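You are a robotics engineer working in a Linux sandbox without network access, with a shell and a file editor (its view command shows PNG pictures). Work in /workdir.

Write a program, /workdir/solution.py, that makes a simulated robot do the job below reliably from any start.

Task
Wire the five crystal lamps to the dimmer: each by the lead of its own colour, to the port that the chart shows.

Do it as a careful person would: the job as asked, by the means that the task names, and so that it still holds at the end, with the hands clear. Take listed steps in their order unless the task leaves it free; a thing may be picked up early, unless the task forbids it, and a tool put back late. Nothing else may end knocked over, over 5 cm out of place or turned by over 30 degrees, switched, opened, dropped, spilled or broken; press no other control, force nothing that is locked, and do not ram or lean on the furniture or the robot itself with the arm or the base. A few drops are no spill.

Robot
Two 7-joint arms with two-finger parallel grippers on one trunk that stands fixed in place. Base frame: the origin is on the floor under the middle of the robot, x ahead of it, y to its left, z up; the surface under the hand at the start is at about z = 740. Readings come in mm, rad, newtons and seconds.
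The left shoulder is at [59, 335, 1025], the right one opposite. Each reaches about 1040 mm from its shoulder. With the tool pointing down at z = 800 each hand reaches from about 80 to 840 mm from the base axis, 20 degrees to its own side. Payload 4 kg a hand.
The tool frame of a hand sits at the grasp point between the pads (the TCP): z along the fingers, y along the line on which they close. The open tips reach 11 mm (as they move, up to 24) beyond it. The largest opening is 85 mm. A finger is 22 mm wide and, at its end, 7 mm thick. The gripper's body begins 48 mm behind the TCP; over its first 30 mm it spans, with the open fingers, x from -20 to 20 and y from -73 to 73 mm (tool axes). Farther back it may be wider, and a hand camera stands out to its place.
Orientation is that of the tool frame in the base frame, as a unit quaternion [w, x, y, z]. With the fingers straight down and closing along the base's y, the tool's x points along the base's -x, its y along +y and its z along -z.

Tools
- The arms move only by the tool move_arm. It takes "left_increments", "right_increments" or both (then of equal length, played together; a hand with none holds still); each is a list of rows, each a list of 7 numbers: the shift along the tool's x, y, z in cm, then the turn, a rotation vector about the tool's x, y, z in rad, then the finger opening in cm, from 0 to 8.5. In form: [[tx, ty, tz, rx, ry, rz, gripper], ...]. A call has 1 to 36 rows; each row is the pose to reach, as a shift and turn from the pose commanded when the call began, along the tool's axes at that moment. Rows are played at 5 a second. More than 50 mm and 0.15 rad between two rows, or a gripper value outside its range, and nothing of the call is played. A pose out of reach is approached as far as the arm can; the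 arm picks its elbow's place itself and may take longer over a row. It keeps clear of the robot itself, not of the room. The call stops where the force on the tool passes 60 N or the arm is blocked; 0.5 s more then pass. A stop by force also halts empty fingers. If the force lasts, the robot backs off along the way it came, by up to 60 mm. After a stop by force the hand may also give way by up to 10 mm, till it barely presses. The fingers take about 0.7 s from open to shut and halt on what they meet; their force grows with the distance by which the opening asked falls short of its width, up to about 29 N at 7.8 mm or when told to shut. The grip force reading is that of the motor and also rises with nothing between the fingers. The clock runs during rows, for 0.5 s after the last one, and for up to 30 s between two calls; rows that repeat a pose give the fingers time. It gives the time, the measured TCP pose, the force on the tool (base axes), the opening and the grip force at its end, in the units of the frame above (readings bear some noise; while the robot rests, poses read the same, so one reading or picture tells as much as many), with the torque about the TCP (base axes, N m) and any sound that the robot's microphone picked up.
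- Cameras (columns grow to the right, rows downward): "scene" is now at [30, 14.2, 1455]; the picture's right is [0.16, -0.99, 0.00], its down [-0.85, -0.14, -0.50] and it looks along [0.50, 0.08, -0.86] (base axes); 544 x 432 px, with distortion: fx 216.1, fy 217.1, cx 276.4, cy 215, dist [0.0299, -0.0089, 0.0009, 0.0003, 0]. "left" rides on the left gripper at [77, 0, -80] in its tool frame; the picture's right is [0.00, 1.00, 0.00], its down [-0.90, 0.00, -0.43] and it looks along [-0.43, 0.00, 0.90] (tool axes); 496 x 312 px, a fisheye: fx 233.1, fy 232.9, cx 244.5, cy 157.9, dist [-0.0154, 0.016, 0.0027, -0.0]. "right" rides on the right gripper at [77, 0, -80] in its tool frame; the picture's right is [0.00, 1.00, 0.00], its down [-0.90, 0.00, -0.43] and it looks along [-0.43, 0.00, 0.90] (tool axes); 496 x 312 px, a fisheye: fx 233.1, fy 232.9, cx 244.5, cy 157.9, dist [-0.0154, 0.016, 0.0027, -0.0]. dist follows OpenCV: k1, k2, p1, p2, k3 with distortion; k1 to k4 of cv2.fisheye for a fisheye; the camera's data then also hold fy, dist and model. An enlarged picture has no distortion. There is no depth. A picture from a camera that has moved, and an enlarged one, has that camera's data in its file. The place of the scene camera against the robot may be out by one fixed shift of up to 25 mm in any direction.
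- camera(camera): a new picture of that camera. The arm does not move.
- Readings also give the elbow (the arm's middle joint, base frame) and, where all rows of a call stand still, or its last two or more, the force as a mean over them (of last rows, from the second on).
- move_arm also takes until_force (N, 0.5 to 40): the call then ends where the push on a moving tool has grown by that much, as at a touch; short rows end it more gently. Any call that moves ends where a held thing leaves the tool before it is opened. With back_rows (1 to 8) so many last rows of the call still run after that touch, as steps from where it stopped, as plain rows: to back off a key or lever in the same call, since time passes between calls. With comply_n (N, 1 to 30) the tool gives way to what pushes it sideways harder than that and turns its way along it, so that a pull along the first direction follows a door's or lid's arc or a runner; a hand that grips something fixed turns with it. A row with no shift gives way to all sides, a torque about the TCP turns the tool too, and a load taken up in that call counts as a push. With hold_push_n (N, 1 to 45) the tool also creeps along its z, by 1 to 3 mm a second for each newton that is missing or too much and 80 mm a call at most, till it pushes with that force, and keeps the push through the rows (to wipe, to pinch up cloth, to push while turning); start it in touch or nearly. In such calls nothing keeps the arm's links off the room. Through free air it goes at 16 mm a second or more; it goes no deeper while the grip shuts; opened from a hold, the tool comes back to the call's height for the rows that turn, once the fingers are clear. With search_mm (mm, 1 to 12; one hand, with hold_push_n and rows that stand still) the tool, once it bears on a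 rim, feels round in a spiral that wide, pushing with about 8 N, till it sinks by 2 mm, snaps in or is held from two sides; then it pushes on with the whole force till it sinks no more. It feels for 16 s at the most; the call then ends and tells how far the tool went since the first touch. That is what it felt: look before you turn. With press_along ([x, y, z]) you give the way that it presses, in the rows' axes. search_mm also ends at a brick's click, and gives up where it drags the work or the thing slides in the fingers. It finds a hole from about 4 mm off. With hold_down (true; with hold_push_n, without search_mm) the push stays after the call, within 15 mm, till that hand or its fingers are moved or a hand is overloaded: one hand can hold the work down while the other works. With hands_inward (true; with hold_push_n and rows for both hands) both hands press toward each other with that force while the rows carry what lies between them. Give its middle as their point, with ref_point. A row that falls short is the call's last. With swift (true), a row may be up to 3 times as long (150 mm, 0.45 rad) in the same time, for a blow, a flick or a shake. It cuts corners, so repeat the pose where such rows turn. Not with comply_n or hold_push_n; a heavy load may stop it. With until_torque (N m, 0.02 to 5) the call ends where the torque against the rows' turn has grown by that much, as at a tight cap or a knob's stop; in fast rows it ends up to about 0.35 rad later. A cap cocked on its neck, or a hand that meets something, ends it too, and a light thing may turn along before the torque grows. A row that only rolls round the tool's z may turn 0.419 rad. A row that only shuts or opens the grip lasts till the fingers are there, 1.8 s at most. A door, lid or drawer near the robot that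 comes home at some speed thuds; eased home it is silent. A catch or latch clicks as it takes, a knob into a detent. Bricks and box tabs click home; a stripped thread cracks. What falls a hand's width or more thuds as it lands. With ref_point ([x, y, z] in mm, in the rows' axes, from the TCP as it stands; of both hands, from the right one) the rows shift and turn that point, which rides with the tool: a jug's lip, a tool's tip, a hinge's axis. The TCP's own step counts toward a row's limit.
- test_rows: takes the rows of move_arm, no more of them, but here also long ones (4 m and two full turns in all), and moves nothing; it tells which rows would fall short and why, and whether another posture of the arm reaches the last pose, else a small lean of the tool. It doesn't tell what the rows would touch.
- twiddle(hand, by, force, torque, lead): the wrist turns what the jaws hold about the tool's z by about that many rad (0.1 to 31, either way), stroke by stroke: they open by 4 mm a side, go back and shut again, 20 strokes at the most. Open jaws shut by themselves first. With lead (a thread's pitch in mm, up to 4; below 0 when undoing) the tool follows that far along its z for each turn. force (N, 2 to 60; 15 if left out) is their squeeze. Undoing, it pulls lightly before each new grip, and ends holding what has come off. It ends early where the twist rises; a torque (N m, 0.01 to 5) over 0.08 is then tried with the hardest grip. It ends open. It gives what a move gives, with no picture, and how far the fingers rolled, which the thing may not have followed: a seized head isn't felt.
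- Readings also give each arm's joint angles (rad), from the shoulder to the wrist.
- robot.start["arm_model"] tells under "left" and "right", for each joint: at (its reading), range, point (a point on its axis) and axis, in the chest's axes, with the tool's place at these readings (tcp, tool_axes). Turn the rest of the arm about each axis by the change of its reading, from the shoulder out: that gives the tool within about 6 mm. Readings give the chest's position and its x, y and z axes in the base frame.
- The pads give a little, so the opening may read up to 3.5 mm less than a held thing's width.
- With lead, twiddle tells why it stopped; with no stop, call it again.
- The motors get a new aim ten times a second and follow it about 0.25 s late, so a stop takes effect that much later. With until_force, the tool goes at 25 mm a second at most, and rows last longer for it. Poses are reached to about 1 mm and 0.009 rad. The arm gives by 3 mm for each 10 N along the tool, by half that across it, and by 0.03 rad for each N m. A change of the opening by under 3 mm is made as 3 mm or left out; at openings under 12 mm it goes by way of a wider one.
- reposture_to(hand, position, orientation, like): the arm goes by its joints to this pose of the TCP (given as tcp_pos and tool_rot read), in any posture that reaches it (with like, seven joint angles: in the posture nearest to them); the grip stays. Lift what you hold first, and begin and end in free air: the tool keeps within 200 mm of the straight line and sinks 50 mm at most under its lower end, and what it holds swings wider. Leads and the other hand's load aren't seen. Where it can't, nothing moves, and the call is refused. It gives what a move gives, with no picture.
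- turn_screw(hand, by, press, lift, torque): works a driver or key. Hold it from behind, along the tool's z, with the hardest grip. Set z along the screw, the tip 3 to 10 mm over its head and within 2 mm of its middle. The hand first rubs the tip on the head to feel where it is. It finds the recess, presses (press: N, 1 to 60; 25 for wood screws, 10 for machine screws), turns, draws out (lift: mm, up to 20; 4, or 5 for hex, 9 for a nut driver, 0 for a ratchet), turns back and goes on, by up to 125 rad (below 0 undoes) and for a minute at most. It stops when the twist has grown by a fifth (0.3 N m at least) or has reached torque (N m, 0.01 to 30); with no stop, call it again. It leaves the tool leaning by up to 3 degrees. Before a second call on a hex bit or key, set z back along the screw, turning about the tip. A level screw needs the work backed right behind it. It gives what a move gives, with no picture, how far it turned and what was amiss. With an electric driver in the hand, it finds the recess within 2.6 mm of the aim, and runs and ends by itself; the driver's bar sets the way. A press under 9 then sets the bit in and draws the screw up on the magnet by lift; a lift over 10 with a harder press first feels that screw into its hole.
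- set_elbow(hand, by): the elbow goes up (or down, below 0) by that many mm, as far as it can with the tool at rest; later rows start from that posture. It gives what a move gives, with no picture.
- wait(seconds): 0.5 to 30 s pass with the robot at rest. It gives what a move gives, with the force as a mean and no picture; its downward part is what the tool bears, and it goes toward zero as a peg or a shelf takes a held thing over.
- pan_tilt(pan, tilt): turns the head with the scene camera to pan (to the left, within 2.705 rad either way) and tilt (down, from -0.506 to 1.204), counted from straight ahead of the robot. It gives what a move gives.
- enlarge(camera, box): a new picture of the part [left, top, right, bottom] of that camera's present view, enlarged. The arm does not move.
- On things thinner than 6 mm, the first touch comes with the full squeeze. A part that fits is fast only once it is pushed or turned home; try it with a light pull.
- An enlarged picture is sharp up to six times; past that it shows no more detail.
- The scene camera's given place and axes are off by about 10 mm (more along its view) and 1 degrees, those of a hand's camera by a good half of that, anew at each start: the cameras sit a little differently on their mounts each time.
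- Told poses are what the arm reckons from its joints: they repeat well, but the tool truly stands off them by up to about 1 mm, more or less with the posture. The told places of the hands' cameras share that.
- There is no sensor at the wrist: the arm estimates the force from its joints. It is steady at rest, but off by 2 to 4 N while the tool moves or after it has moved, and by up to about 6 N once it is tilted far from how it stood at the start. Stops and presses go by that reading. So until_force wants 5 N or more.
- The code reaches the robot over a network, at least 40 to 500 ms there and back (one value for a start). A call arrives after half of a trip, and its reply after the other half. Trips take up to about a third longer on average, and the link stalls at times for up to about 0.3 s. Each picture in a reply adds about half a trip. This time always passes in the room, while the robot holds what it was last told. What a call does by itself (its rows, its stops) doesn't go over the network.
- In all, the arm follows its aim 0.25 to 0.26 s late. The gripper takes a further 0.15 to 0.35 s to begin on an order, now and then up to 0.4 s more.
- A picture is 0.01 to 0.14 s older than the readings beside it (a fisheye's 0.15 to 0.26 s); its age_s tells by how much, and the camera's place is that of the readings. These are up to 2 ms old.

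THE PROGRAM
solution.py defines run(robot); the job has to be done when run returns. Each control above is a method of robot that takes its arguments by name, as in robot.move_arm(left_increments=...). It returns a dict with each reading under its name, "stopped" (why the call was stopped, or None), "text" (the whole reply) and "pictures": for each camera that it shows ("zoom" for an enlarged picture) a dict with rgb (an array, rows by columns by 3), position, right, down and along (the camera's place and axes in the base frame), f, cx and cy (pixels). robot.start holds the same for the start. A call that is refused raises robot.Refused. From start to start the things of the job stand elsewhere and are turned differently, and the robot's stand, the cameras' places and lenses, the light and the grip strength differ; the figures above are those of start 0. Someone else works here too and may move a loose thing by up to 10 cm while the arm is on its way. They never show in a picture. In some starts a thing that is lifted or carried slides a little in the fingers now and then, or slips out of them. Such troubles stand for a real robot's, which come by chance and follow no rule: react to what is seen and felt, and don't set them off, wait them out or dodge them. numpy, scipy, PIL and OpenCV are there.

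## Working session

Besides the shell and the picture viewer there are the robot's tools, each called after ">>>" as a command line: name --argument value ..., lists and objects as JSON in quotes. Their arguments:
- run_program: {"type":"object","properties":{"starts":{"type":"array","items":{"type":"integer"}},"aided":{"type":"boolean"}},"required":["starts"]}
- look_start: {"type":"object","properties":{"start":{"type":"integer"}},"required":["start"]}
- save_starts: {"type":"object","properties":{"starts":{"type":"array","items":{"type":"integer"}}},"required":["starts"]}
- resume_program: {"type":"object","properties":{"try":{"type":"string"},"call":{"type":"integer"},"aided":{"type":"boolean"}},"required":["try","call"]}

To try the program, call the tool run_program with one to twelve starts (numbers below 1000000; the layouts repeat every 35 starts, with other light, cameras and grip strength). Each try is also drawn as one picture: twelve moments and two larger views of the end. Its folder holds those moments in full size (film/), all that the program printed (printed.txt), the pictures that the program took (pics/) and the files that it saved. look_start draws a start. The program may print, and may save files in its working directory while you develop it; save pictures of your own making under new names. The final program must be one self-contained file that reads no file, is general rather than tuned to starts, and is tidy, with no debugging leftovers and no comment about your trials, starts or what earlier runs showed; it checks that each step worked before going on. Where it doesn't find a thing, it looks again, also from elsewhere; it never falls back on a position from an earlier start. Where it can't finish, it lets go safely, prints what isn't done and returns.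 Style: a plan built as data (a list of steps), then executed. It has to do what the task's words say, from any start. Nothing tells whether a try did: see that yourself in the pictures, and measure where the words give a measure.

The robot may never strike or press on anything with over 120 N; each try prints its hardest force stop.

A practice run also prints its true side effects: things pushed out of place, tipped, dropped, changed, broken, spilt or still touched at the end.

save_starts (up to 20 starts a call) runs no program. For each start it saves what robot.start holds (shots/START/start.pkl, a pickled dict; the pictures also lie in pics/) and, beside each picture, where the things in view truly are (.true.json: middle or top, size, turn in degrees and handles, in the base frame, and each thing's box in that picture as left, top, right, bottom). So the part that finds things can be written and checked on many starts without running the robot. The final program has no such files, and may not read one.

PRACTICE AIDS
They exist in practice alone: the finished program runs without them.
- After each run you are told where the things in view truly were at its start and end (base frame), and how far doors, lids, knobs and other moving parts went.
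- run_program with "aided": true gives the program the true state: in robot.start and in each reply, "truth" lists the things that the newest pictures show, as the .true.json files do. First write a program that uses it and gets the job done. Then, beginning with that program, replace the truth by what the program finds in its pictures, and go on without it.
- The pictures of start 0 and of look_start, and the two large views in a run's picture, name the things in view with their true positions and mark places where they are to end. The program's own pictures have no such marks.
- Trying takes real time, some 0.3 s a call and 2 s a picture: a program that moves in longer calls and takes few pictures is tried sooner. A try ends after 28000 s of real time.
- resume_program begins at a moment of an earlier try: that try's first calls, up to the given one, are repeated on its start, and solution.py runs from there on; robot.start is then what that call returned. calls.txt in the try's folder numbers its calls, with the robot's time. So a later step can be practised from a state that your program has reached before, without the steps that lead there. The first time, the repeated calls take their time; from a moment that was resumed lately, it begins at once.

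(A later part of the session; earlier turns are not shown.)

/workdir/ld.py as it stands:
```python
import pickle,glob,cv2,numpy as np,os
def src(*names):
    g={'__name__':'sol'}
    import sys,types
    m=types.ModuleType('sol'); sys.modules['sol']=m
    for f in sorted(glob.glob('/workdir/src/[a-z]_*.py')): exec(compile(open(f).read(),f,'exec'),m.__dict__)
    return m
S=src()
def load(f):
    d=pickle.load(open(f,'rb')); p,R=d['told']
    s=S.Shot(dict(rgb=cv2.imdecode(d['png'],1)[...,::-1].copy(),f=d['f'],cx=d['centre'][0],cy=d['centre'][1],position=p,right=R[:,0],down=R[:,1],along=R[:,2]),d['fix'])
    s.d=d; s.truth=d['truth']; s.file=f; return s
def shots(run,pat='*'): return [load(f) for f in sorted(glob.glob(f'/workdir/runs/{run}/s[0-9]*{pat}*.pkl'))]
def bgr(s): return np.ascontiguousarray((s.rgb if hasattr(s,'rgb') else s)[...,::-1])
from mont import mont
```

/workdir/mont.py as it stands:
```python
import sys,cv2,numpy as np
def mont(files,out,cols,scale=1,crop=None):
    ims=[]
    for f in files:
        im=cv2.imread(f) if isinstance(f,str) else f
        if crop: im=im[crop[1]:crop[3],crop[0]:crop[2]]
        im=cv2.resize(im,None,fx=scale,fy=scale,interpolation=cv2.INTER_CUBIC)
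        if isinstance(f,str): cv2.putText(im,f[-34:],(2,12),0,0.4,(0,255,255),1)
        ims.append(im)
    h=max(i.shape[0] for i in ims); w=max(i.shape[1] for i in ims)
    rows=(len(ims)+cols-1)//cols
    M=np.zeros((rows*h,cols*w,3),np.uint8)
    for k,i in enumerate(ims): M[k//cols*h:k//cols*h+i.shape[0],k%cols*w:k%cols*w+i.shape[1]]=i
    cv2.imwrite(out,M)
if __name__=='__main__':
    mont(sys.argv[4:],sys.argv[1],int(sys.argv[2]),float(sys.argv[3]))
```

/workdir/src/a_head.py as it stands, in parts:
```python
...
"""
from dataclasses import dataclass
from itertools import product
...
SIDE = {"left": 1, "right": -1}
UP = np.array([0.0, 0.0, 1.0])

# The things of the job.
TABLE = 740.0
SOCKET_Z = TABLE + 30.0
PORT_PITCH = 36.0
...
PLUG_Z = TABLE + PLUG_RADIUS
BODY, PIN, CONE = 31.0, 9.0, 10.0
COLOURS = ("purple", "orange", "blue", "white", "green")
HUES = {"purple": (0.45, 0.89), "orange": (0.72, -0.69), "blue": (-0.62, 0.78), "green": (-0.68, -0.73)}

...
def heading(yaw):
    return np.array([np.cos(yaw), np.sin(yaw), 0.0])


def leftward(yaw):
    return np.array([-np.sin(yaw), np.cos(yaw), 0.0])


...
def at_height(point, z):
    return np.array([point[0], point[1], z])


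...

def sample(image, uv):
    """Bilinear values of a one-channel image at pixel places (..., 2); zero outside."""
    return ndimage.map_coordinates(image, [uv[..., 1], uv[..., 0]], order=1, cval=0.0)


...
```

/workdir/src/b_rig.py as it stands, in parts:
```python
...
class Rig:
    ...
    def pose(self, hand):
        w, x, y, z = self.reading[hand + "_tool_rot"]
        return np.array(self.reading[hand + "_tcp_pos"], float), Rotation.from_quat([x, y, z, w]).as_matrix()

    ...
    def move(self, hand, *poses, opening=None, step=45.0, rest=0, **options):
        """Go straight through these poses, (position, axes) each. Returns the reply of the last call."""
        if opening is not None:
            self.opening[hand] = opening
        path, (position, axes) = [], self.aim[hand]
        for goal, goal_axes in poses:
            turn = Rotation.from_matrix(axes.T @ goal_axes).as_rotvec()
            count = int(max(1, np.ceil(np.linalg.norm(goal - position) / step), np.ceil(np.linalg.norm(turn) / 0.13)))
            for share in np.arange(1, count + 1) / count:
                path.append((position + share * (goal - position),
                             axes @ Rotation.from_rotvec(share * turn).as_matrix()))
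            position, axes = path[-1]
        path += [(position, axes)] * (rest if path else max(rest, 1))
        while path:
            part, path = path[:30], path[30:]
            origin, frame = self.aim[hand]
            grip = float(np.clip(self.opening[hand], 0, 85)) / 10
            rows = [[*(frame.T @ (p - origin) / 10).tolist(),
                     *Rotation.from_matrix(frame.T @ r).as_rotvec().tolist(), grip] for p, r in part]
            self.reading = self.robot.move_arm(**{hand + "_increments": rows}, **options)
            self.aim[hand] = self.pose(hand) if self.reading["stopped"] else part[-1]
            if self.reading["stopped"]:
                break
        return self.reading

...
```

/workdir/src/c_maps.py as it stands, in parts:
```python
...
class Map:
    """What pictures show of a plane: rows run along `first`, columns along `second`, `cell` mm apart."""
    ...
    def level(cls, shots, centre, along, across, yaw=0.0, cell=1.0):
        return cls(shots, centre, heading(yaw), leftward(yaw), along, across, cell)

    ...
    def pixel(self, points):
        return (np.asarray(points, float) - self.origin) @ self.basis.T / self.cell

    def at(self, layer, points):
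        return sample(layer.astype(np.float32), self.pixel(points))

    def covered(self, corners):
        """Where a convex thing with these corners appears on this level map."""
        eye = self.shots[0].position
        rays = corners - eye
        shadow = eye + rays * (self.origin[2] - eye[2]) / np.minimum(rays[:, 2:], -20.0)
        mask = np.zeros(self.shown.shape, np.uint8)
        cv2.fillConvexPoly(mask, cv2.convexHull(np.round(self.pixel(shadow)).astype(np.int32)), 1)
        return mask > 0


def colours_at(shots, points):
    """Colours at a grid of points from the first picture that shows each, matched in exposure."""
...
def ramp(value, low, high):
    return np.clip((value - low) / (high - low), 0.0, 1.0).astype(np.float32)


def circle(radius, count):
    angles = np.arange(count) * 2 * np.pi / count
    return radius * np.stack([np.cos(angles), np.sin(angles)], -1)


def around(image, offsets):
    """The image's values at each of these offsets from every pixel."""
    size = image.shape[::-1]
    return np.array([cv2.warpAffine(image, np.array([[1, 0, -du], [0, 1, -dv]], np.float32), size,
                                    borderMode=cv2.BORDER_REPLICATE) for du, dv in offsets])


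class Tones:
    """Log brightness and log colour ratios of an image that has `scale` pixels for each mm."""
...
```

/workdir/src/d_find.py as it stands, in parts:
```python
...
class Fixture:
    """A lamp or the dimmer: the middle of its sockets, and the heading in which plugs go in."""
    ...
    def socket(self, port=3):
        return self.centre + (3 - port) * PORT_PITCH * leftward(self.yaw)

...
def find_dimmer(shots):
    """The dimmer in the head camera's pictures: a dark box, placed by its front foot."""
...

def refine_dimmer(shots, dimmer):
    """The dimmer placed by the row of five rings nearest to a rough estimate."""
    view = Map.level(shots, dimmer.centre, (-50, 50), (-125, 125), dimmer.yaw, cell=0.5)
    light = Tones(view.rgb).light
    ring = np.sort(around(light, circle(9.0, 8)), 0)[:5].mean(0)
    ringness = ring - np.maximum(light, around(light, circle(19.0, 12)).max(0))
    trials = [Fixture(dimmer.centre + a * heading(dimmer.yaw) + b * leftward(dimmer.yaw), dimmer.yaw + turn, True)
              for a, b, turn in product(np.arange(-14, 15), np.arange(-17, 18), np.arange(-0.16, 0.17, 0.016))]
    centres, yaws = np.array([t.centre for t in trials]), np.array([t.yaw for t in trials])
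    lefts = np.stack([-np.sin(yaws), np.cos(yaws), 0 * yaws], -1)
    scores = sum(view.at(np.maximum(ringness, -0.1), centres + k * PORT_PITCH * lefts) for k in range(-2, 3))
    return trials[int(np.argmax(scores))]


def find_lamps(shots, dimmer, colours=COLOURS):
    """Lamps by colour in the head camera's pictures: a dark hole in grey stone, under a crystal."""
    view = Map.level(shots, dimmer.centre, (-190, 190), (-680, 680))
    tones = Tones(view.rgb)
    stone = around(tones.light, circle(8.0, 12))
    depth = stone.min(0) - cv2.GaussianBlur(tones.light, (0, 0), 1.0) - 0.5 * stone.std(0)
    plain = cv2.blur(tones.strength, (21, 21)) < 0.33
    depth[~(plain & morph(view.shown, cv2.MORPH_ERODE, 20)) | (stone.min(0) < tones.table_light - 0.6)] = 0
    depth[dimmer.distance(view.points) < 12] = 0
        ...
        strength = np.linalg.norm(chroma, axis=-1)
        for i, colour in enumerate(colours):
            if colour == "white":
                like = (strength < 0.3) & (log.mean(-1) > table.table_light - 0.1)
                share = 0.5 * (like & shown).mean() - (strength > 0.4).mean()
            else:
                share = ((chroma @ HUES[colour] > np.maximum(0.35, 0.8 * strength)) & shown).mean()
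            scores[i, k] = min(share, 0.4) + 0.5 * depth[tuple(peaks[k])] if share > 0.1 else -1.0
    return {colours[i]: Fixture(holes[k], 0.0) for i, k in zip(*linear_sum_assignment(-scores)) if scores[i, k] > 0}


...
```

View /workdir/v/a.png

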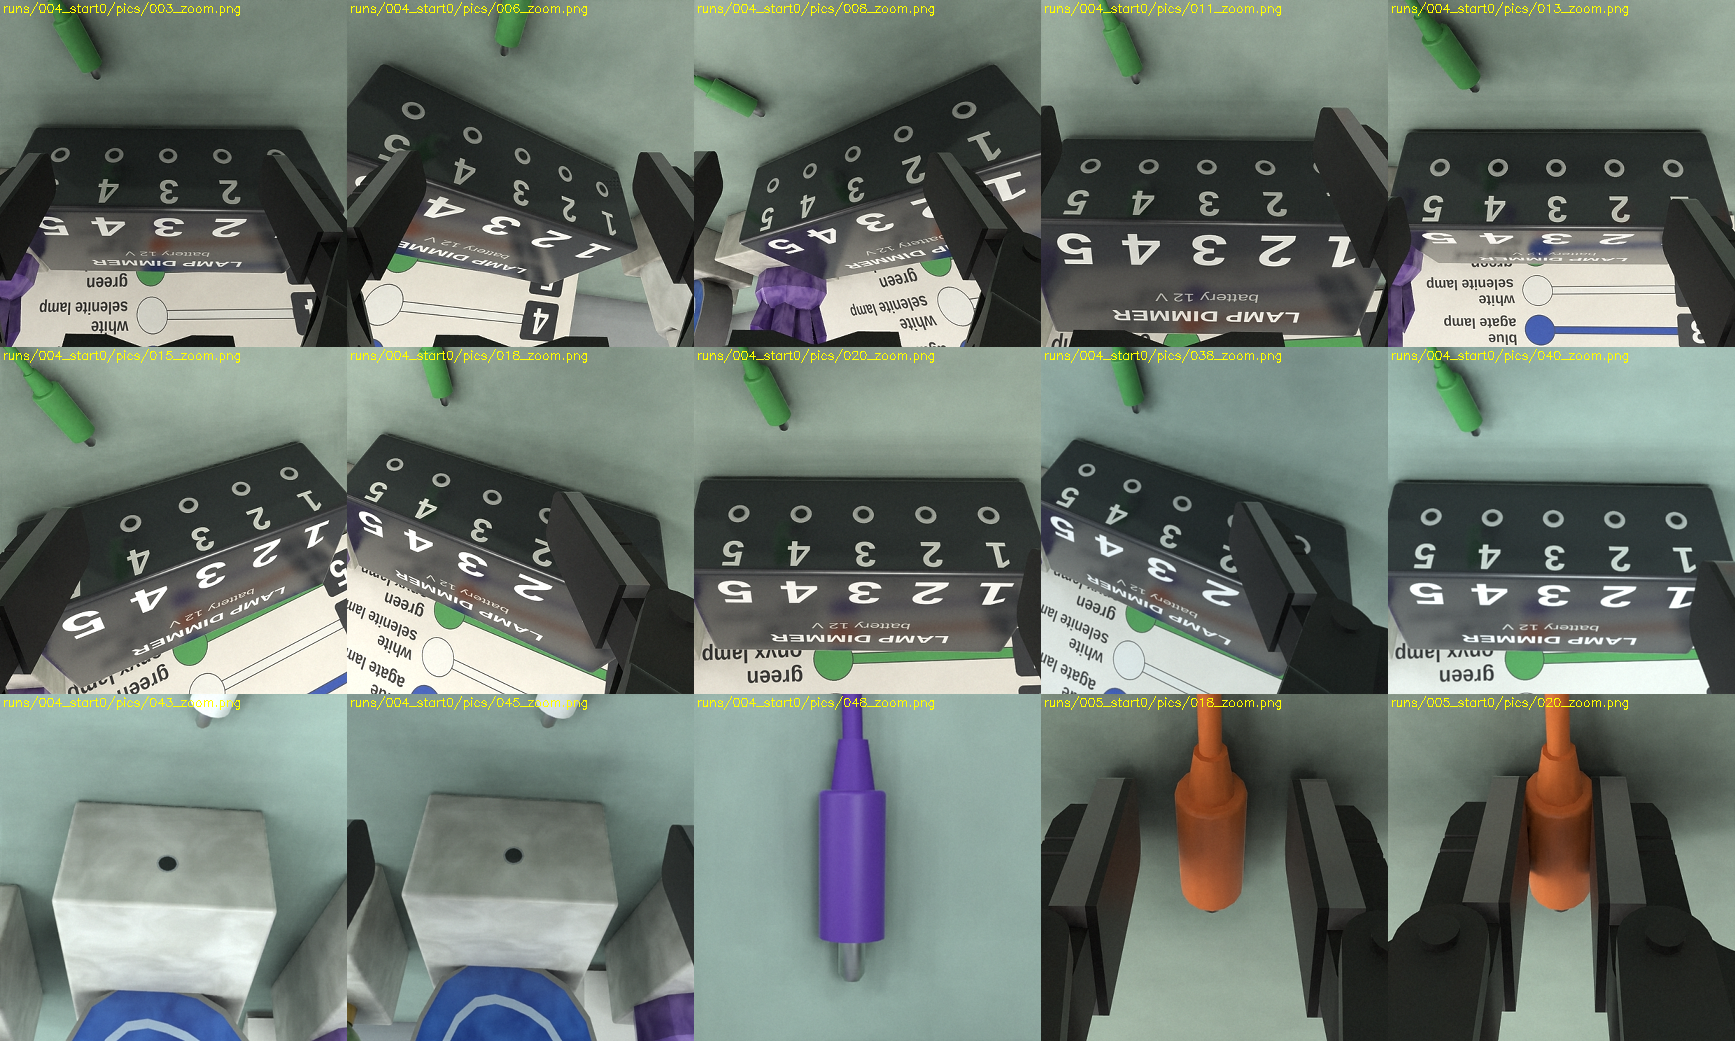

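```bash
cd /workdir && python3 -c "
from ld import *
import json
L=shots('007_start3')
for s in L: print(s.told[0].round(1),s.told[1][:,2].round(3),s.centre.round(),round(s.f))
zs=set()
for k in range(20):
    for t in json.load(open(glob.glob(f'shots/{k}/pics/*scene.true.json')[0])) if True else []:
        if isinstance(t,dict) and 'plug' in t.get('name',''): zs.add((t['centre'][2],t.get('tilt')))
print(zs)
d=pickle.load(open('shots/3/start.pkl','rb')); print({k:(v['range']) for k,v in [('l',d['arm_model']['left'])]})
print([pickle.load(open(f'shots/{k}/start.pkl','rb'))['chest position'] for k in range(0,20,3)])
"; nproc; grep -n "push\|snap" runs/005_start0/printed.txt runs/006_start0/printed.txt | cut -c1-220
```

```text
[  39.9   -0.  1463.4] [ 0.581 -0.    -0.814] [693. 224.] 867
[  39.9   -0.  1463.4] [ 0.581 -0.    -0.814] [272. 224.] 866
[  39.9   -0.  1463.4] [ 0.581 -0.    -0.814] [-145.  224.] 867
[  39.9   -0.  1463.4] [ 0.581 -0.    -0.814] [256. 453.] 587
set()
{'l': [[-3.05433, 3.05433], [-2.19911, 2.19911], [-3.05433, 3.05433], [0.03491, 2.53073], [-3.05433, 3.05433], [-2.04204, 2.04204], [-3.05433, 3.05433]]}
[[-0.1, 0.1, 1024.8], [0.1, -0.1, 1024.8], [0.1, 0.0, 1024.8], [0.1, -0.0, 1024.8], [0.1, -0.1, 1024.6], [-0.1, -0.1, 1024.9], [-0.2, 0.2, 1024.8]]
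2
runs/005_start0/printed.txt:12:push 0 28.1 None [577.4, 78.9, 788.9] [0.5, 0.4, -1.5] 13.6 29.0 []
runs/005_start0/printed.txt:13:push 2 29.3 None [578.7, 79.0, 788.5] [-2.9, 1.5, -0.4] 13.6 28.6 []
runs/005_start0/printed.txt:14:push 4 30.4 None [578.9, 78.8, 788.8] [-3.8, 2.8, -0.2] 13.6 29.1 []
runs/005_start0/printed.txt:15:push 6 31.6 None [579.4, 78.3, 789.1] [-6.9, 1.8, 1.1] 13.6 29.1 []
runs/005_start0/printed.txt:16:push 8 32.7 None [580.9, 77.9, 789.4] [-6.1, 2.6, 0.6] 13.6 29.0 []
runs/005_start0/printed.txt:17:push 10 33.9 None [581.8, 77.9, 789.4] [-9.0, 3.4, 1.1] 13.6 28.6 []
runs/005_start0/printed.txt:18:push 12 35.1 None [582.5, 77.7, 789.4] [-11.4, 3.0, 1.5] 13.6 28.6 []
runs/005_start0/printed.txt:19:push 14 36.2 None [585.5, 77.1, 789.4] [-9.0, 2.1, 1.5] 13.6 28.6 ['heard: snap']
runs/006_start0/printed.txt:8:push 57.6 stopped in row 9 (left hand): the force on the tool changed  [602.0, 396.9, 789.2] [-2.6, 0.5, 0.9] 13.6 29.3 ["stopped in row 9 (left hand): the force on the tool changed by as mu
runs/006_start0/printed.txt:11:push 61.0 stopped in row 9 (left hand): the force on the tool changed  [601.3, 393.1, 788.3] [-1.9, 1.6, 0.3] 13.6 28.7 ["stopped in row 9 (left hand): the force on the tool changed by as m
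runs/006_start0/printed.txt:14:push 64.5 stopped in row 10 (left hand): the force on the tool changed [604.4, 390.7, 788.9] [2.3, 1.1, 1.1] 13.6 29.0 ["stopped in row 10 (left hand): the force on the tool changed by as m
runs/006_start0/printed.txt:17:push 68.2 None [605.2, 390.4, 789.0] [-16.4, 3.1, 3.3] 13.6 28.6 []
runs/006_start0/printed.txt:20:push 71.5 stopped in row 8 (left hand): the force on the tool changed  [606.9, 389.5, 788.5] [1.6, -0.7, -2.6] 13.6 29.0 ["stopped in row 8 (left hand): the force on the tool changed by as 
runs/006_start0/printed.txt:34:shove 102.0 None [612.2, 381.1, 788.7] [-11.0, 3.9, -4.9] 13.6 28.5 ['heard: snap']
```

```bash
cd /workdir && python3 - <<'E'
import re
p='src/a_head.py'; s=open(p).read()
s=s.replace('''UP = np.array([0.0, 0.0, 1.0])
''','''UP = np.array([0.0, 0.0, 1.0])
WRIST, REACH = 310.0, 712.0
TILT = 0.26
''').replace('''BODY, PIN, CONE = 31.0, 9.0, 10.0
''','''BODY, PIN, CONE = 31.0, 9.0, 10.0
SEATED = 16.0
''').replace("from dataclasses import dataclass","from dataclasses import dataclass, field, replace")
s=s.replace('''def sample(image''','''def shifted(pose, shift):
    return pose[0] + shift, pose[1]


def between(start, poses, step):
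    """Poses at short, even steps on the straight way from start through these poses."""
    path, (position, axes) = [], start
    for goal, goal_axes in poses:
        turn = Rotation.from_matrix(axes.T @ goal_axes).as_rotvec()
        count = int(max(1, np.ceil(np.linalg.norm(goal - position) / step), np.ceil(np.linalg.norm(turn) / 0.13)))
        for share in np.arange(1, count + 1) / count:
            path.append((position + share * (goal - position), axes @ Rotation.from_rotvec(share * turn).as_matrix()))
        position, axes = path[-1]
    return path


def sample(image''')
open(p,'w').write(s)
p='src/b_rig.py'; s=open(p).read()
a=s.index("        path, (position, axes) = [], self.aim[hand]"); b=s.index("        while path:")
s=s[:a]+'''        path = between(self.aim[hand], poses or [self.aim[hand]], step)
        path += path[-1:] * rest
'''+s[b:]
open(p,'w').write(s)
p='src/c_maps.py'; s=open(p).read()
s=s.replace('''        return (np.asarray(points, float) - self.origin) @ self.basis.T / self.cell
''','''        """Where these points appear on the map, as seen from the camera."""
        eye, normal = self.shots[0].position, np.cross(*self.basis)
        rays, depth = np.asarray(points, float) - eye, (self.origin - eye) @ normal
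        stretch = 1 / np.maximum(rays @ normal / depth, 0.05)
        return (eye + rays * stretch[..., None] - self.origin) @ self.basis.T / self.cell
''')
a=s.index('        """Where a convex thing'); b=s.index("        return mask > 0")
s=s[:a]+'''        """Where a convex thing with these corners appears."""
        mask = np.zeros(self.shown.shape, np.uint8)
        cv2.fillConvexPoly(mask, cv2.convexHull(np.round(self.pixel(corners)).astype(np.int32)), 1)
'''+s[b:]
open(p,'w').write(s)
p='src/d_find.py'; s=open(p).read()
a=s.index("def refine_dimmer"); b=s.index("def find_lamps")
s=s[:a]+'''def refine_dimmer(shots, dimmer):
    """The dimmer placed by its row of rings and the ends of its foot, near a rough estimate."""
    view = Map.level(shots, dimmer.centre, (-70, 60), (-170, 170), dimmer.yaw, cell=0.5)
    tones = Tones(view.rgb)
    ring = np.sort(around(tones.light, circle(9.0, 8)), 0)[:5].mean(0)
    ringness = np.maximum(ring - np.maximum(tones.light, around(tones.light, circle(19.0, 12)).max(0)), -0.1)
    dark = ramp(tones.table_light - tones.light, 0.4, 0.8)
    ahead, left, turn = np.array(list(product(range(-18, 19), range(-40, 41), np.arange(-0.16, 0.17, 0.016)))).T
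    centres = dimmer.centre + np.outer(ahead, heading(dimmer.yaw)) + np.outer(left, leftward(dimmer.yaw))
    lefts = np.stack([-np.sin(dimmer.yaw + turn), np.cos(dimmer.yaw + turn), 0 * turn], -1)
    scores = sum(view.at(ringness, centres + k * PORT_PITCH * lefts) for k in range(-2, 3))
    for offset, weight in ((-112, -0.3), (-92, 0.3), (92, 0.3), (112, -0.3)):
        scores += weight * view.at(dark, centres + offset * lefts - 25 * UP)
    best = int(np.argmax(scores))
    return Fixture(centres[best], dimmer.yaw + turn[best], True)


'''+s[b:]
s=s.replace('''    return {colours[i]: Fixture(holes[k], 0.0) for i, k in zip(*linear_sum_assignment(-scores)) if scores[i, k] > 0}
''','''    return {colours[i]: Fixture(holes[k], face_heading(shots, holes[k], np.arange(-0.8, 0.8, 0.02)))
            for i, k in zip(*linear_sum_assignment(-scores)) if scores[i, k] > 0}


def face_heading(shots, hole, yaws):
    """Of these headings, the one at which the foot and top edges of a lamp's face run level."""
    heights = np.concatenate([np.arange(-36, -23, 0.5), np.arange(16, 33, 0.5)])
    scores = []
    for yaw in yaws:
        face = hole + heights[:, None, None] * UP + np.arange(-31, 32)[:, None] * leftward(yaw)
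        above, below = (np.log(colours_at(shots, face + rise * UP)[0] + 10) for rise in (0.8, -0.8))
        step = np.sort(above - below, 1)[:, 14:-14].mean(1)
        contrast = np.linalg.norm(step, axis=-1) + 2 * step.std(-1)
        scores.append(contrast[heights < 0].max() + contrast[heights > 0].max())
    return float(yaws[np.argmax(ndimage.gaussian_filter1d(scores, 0.025 / (yaws[1] - yaws[0])))])
''')
open(p,'w').write(s)
E
cat > t1.py <<'E'
from ld import *
import time,json
ims=[]
for run in sorted(glob.glob('runs/007_*')):
    L=shots(run[5:]); t0=time.time(); sh=[L[1],L[0],L[2]]
    d=S.find_dimmer(sh); d2=S.refine_dimmer(sh,d); lamps=S.find_lamps(sh+[L[3]],d2)
    v=S.Map.level(sh,S.at_height(d2.centre,770),(-110,150),(-470,470)); im=bgr(v.rgb.clip(0,255).astype(np.uint8))
    P=lambda p:tuple(v.pixel(p).round().astype(int).tolist())
    for p in [l.centre for l in lamps.values()]+[d2.socket(k) for k in range(1,6)]: cv2.circle(im,P(p),9,(0,0,255),1)
    for l in lamps.values(): cv2.line(im,P(l.centre-36*S.UP+39*S.leftward(l.yaw)),P(l.centre-36*S.UP-39*S.leftward(l.yaw)),(0,0,255))
    ims.append(im[::-1,::-1]); print(run[14:],''.join(c[0] for c in lamps),round(time.time()-t0,1),end='; ')
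mont(ims,'v/a.png',2)
E
python3 t1.py
```

```text
1 pobwg 2.2; 11 pobwg 2.0; 14 pobwg 1.9; 16 pobw 1.8; 17 pobwg 2.1; 2 pobwg 2.0; 3 pobwg 1.8; 5 pobwg 1.9; 6 pobwg 2.1; 7 pobwg 2.0; 8 pobwg 2.0; 9 pobwg 2.0; 
```

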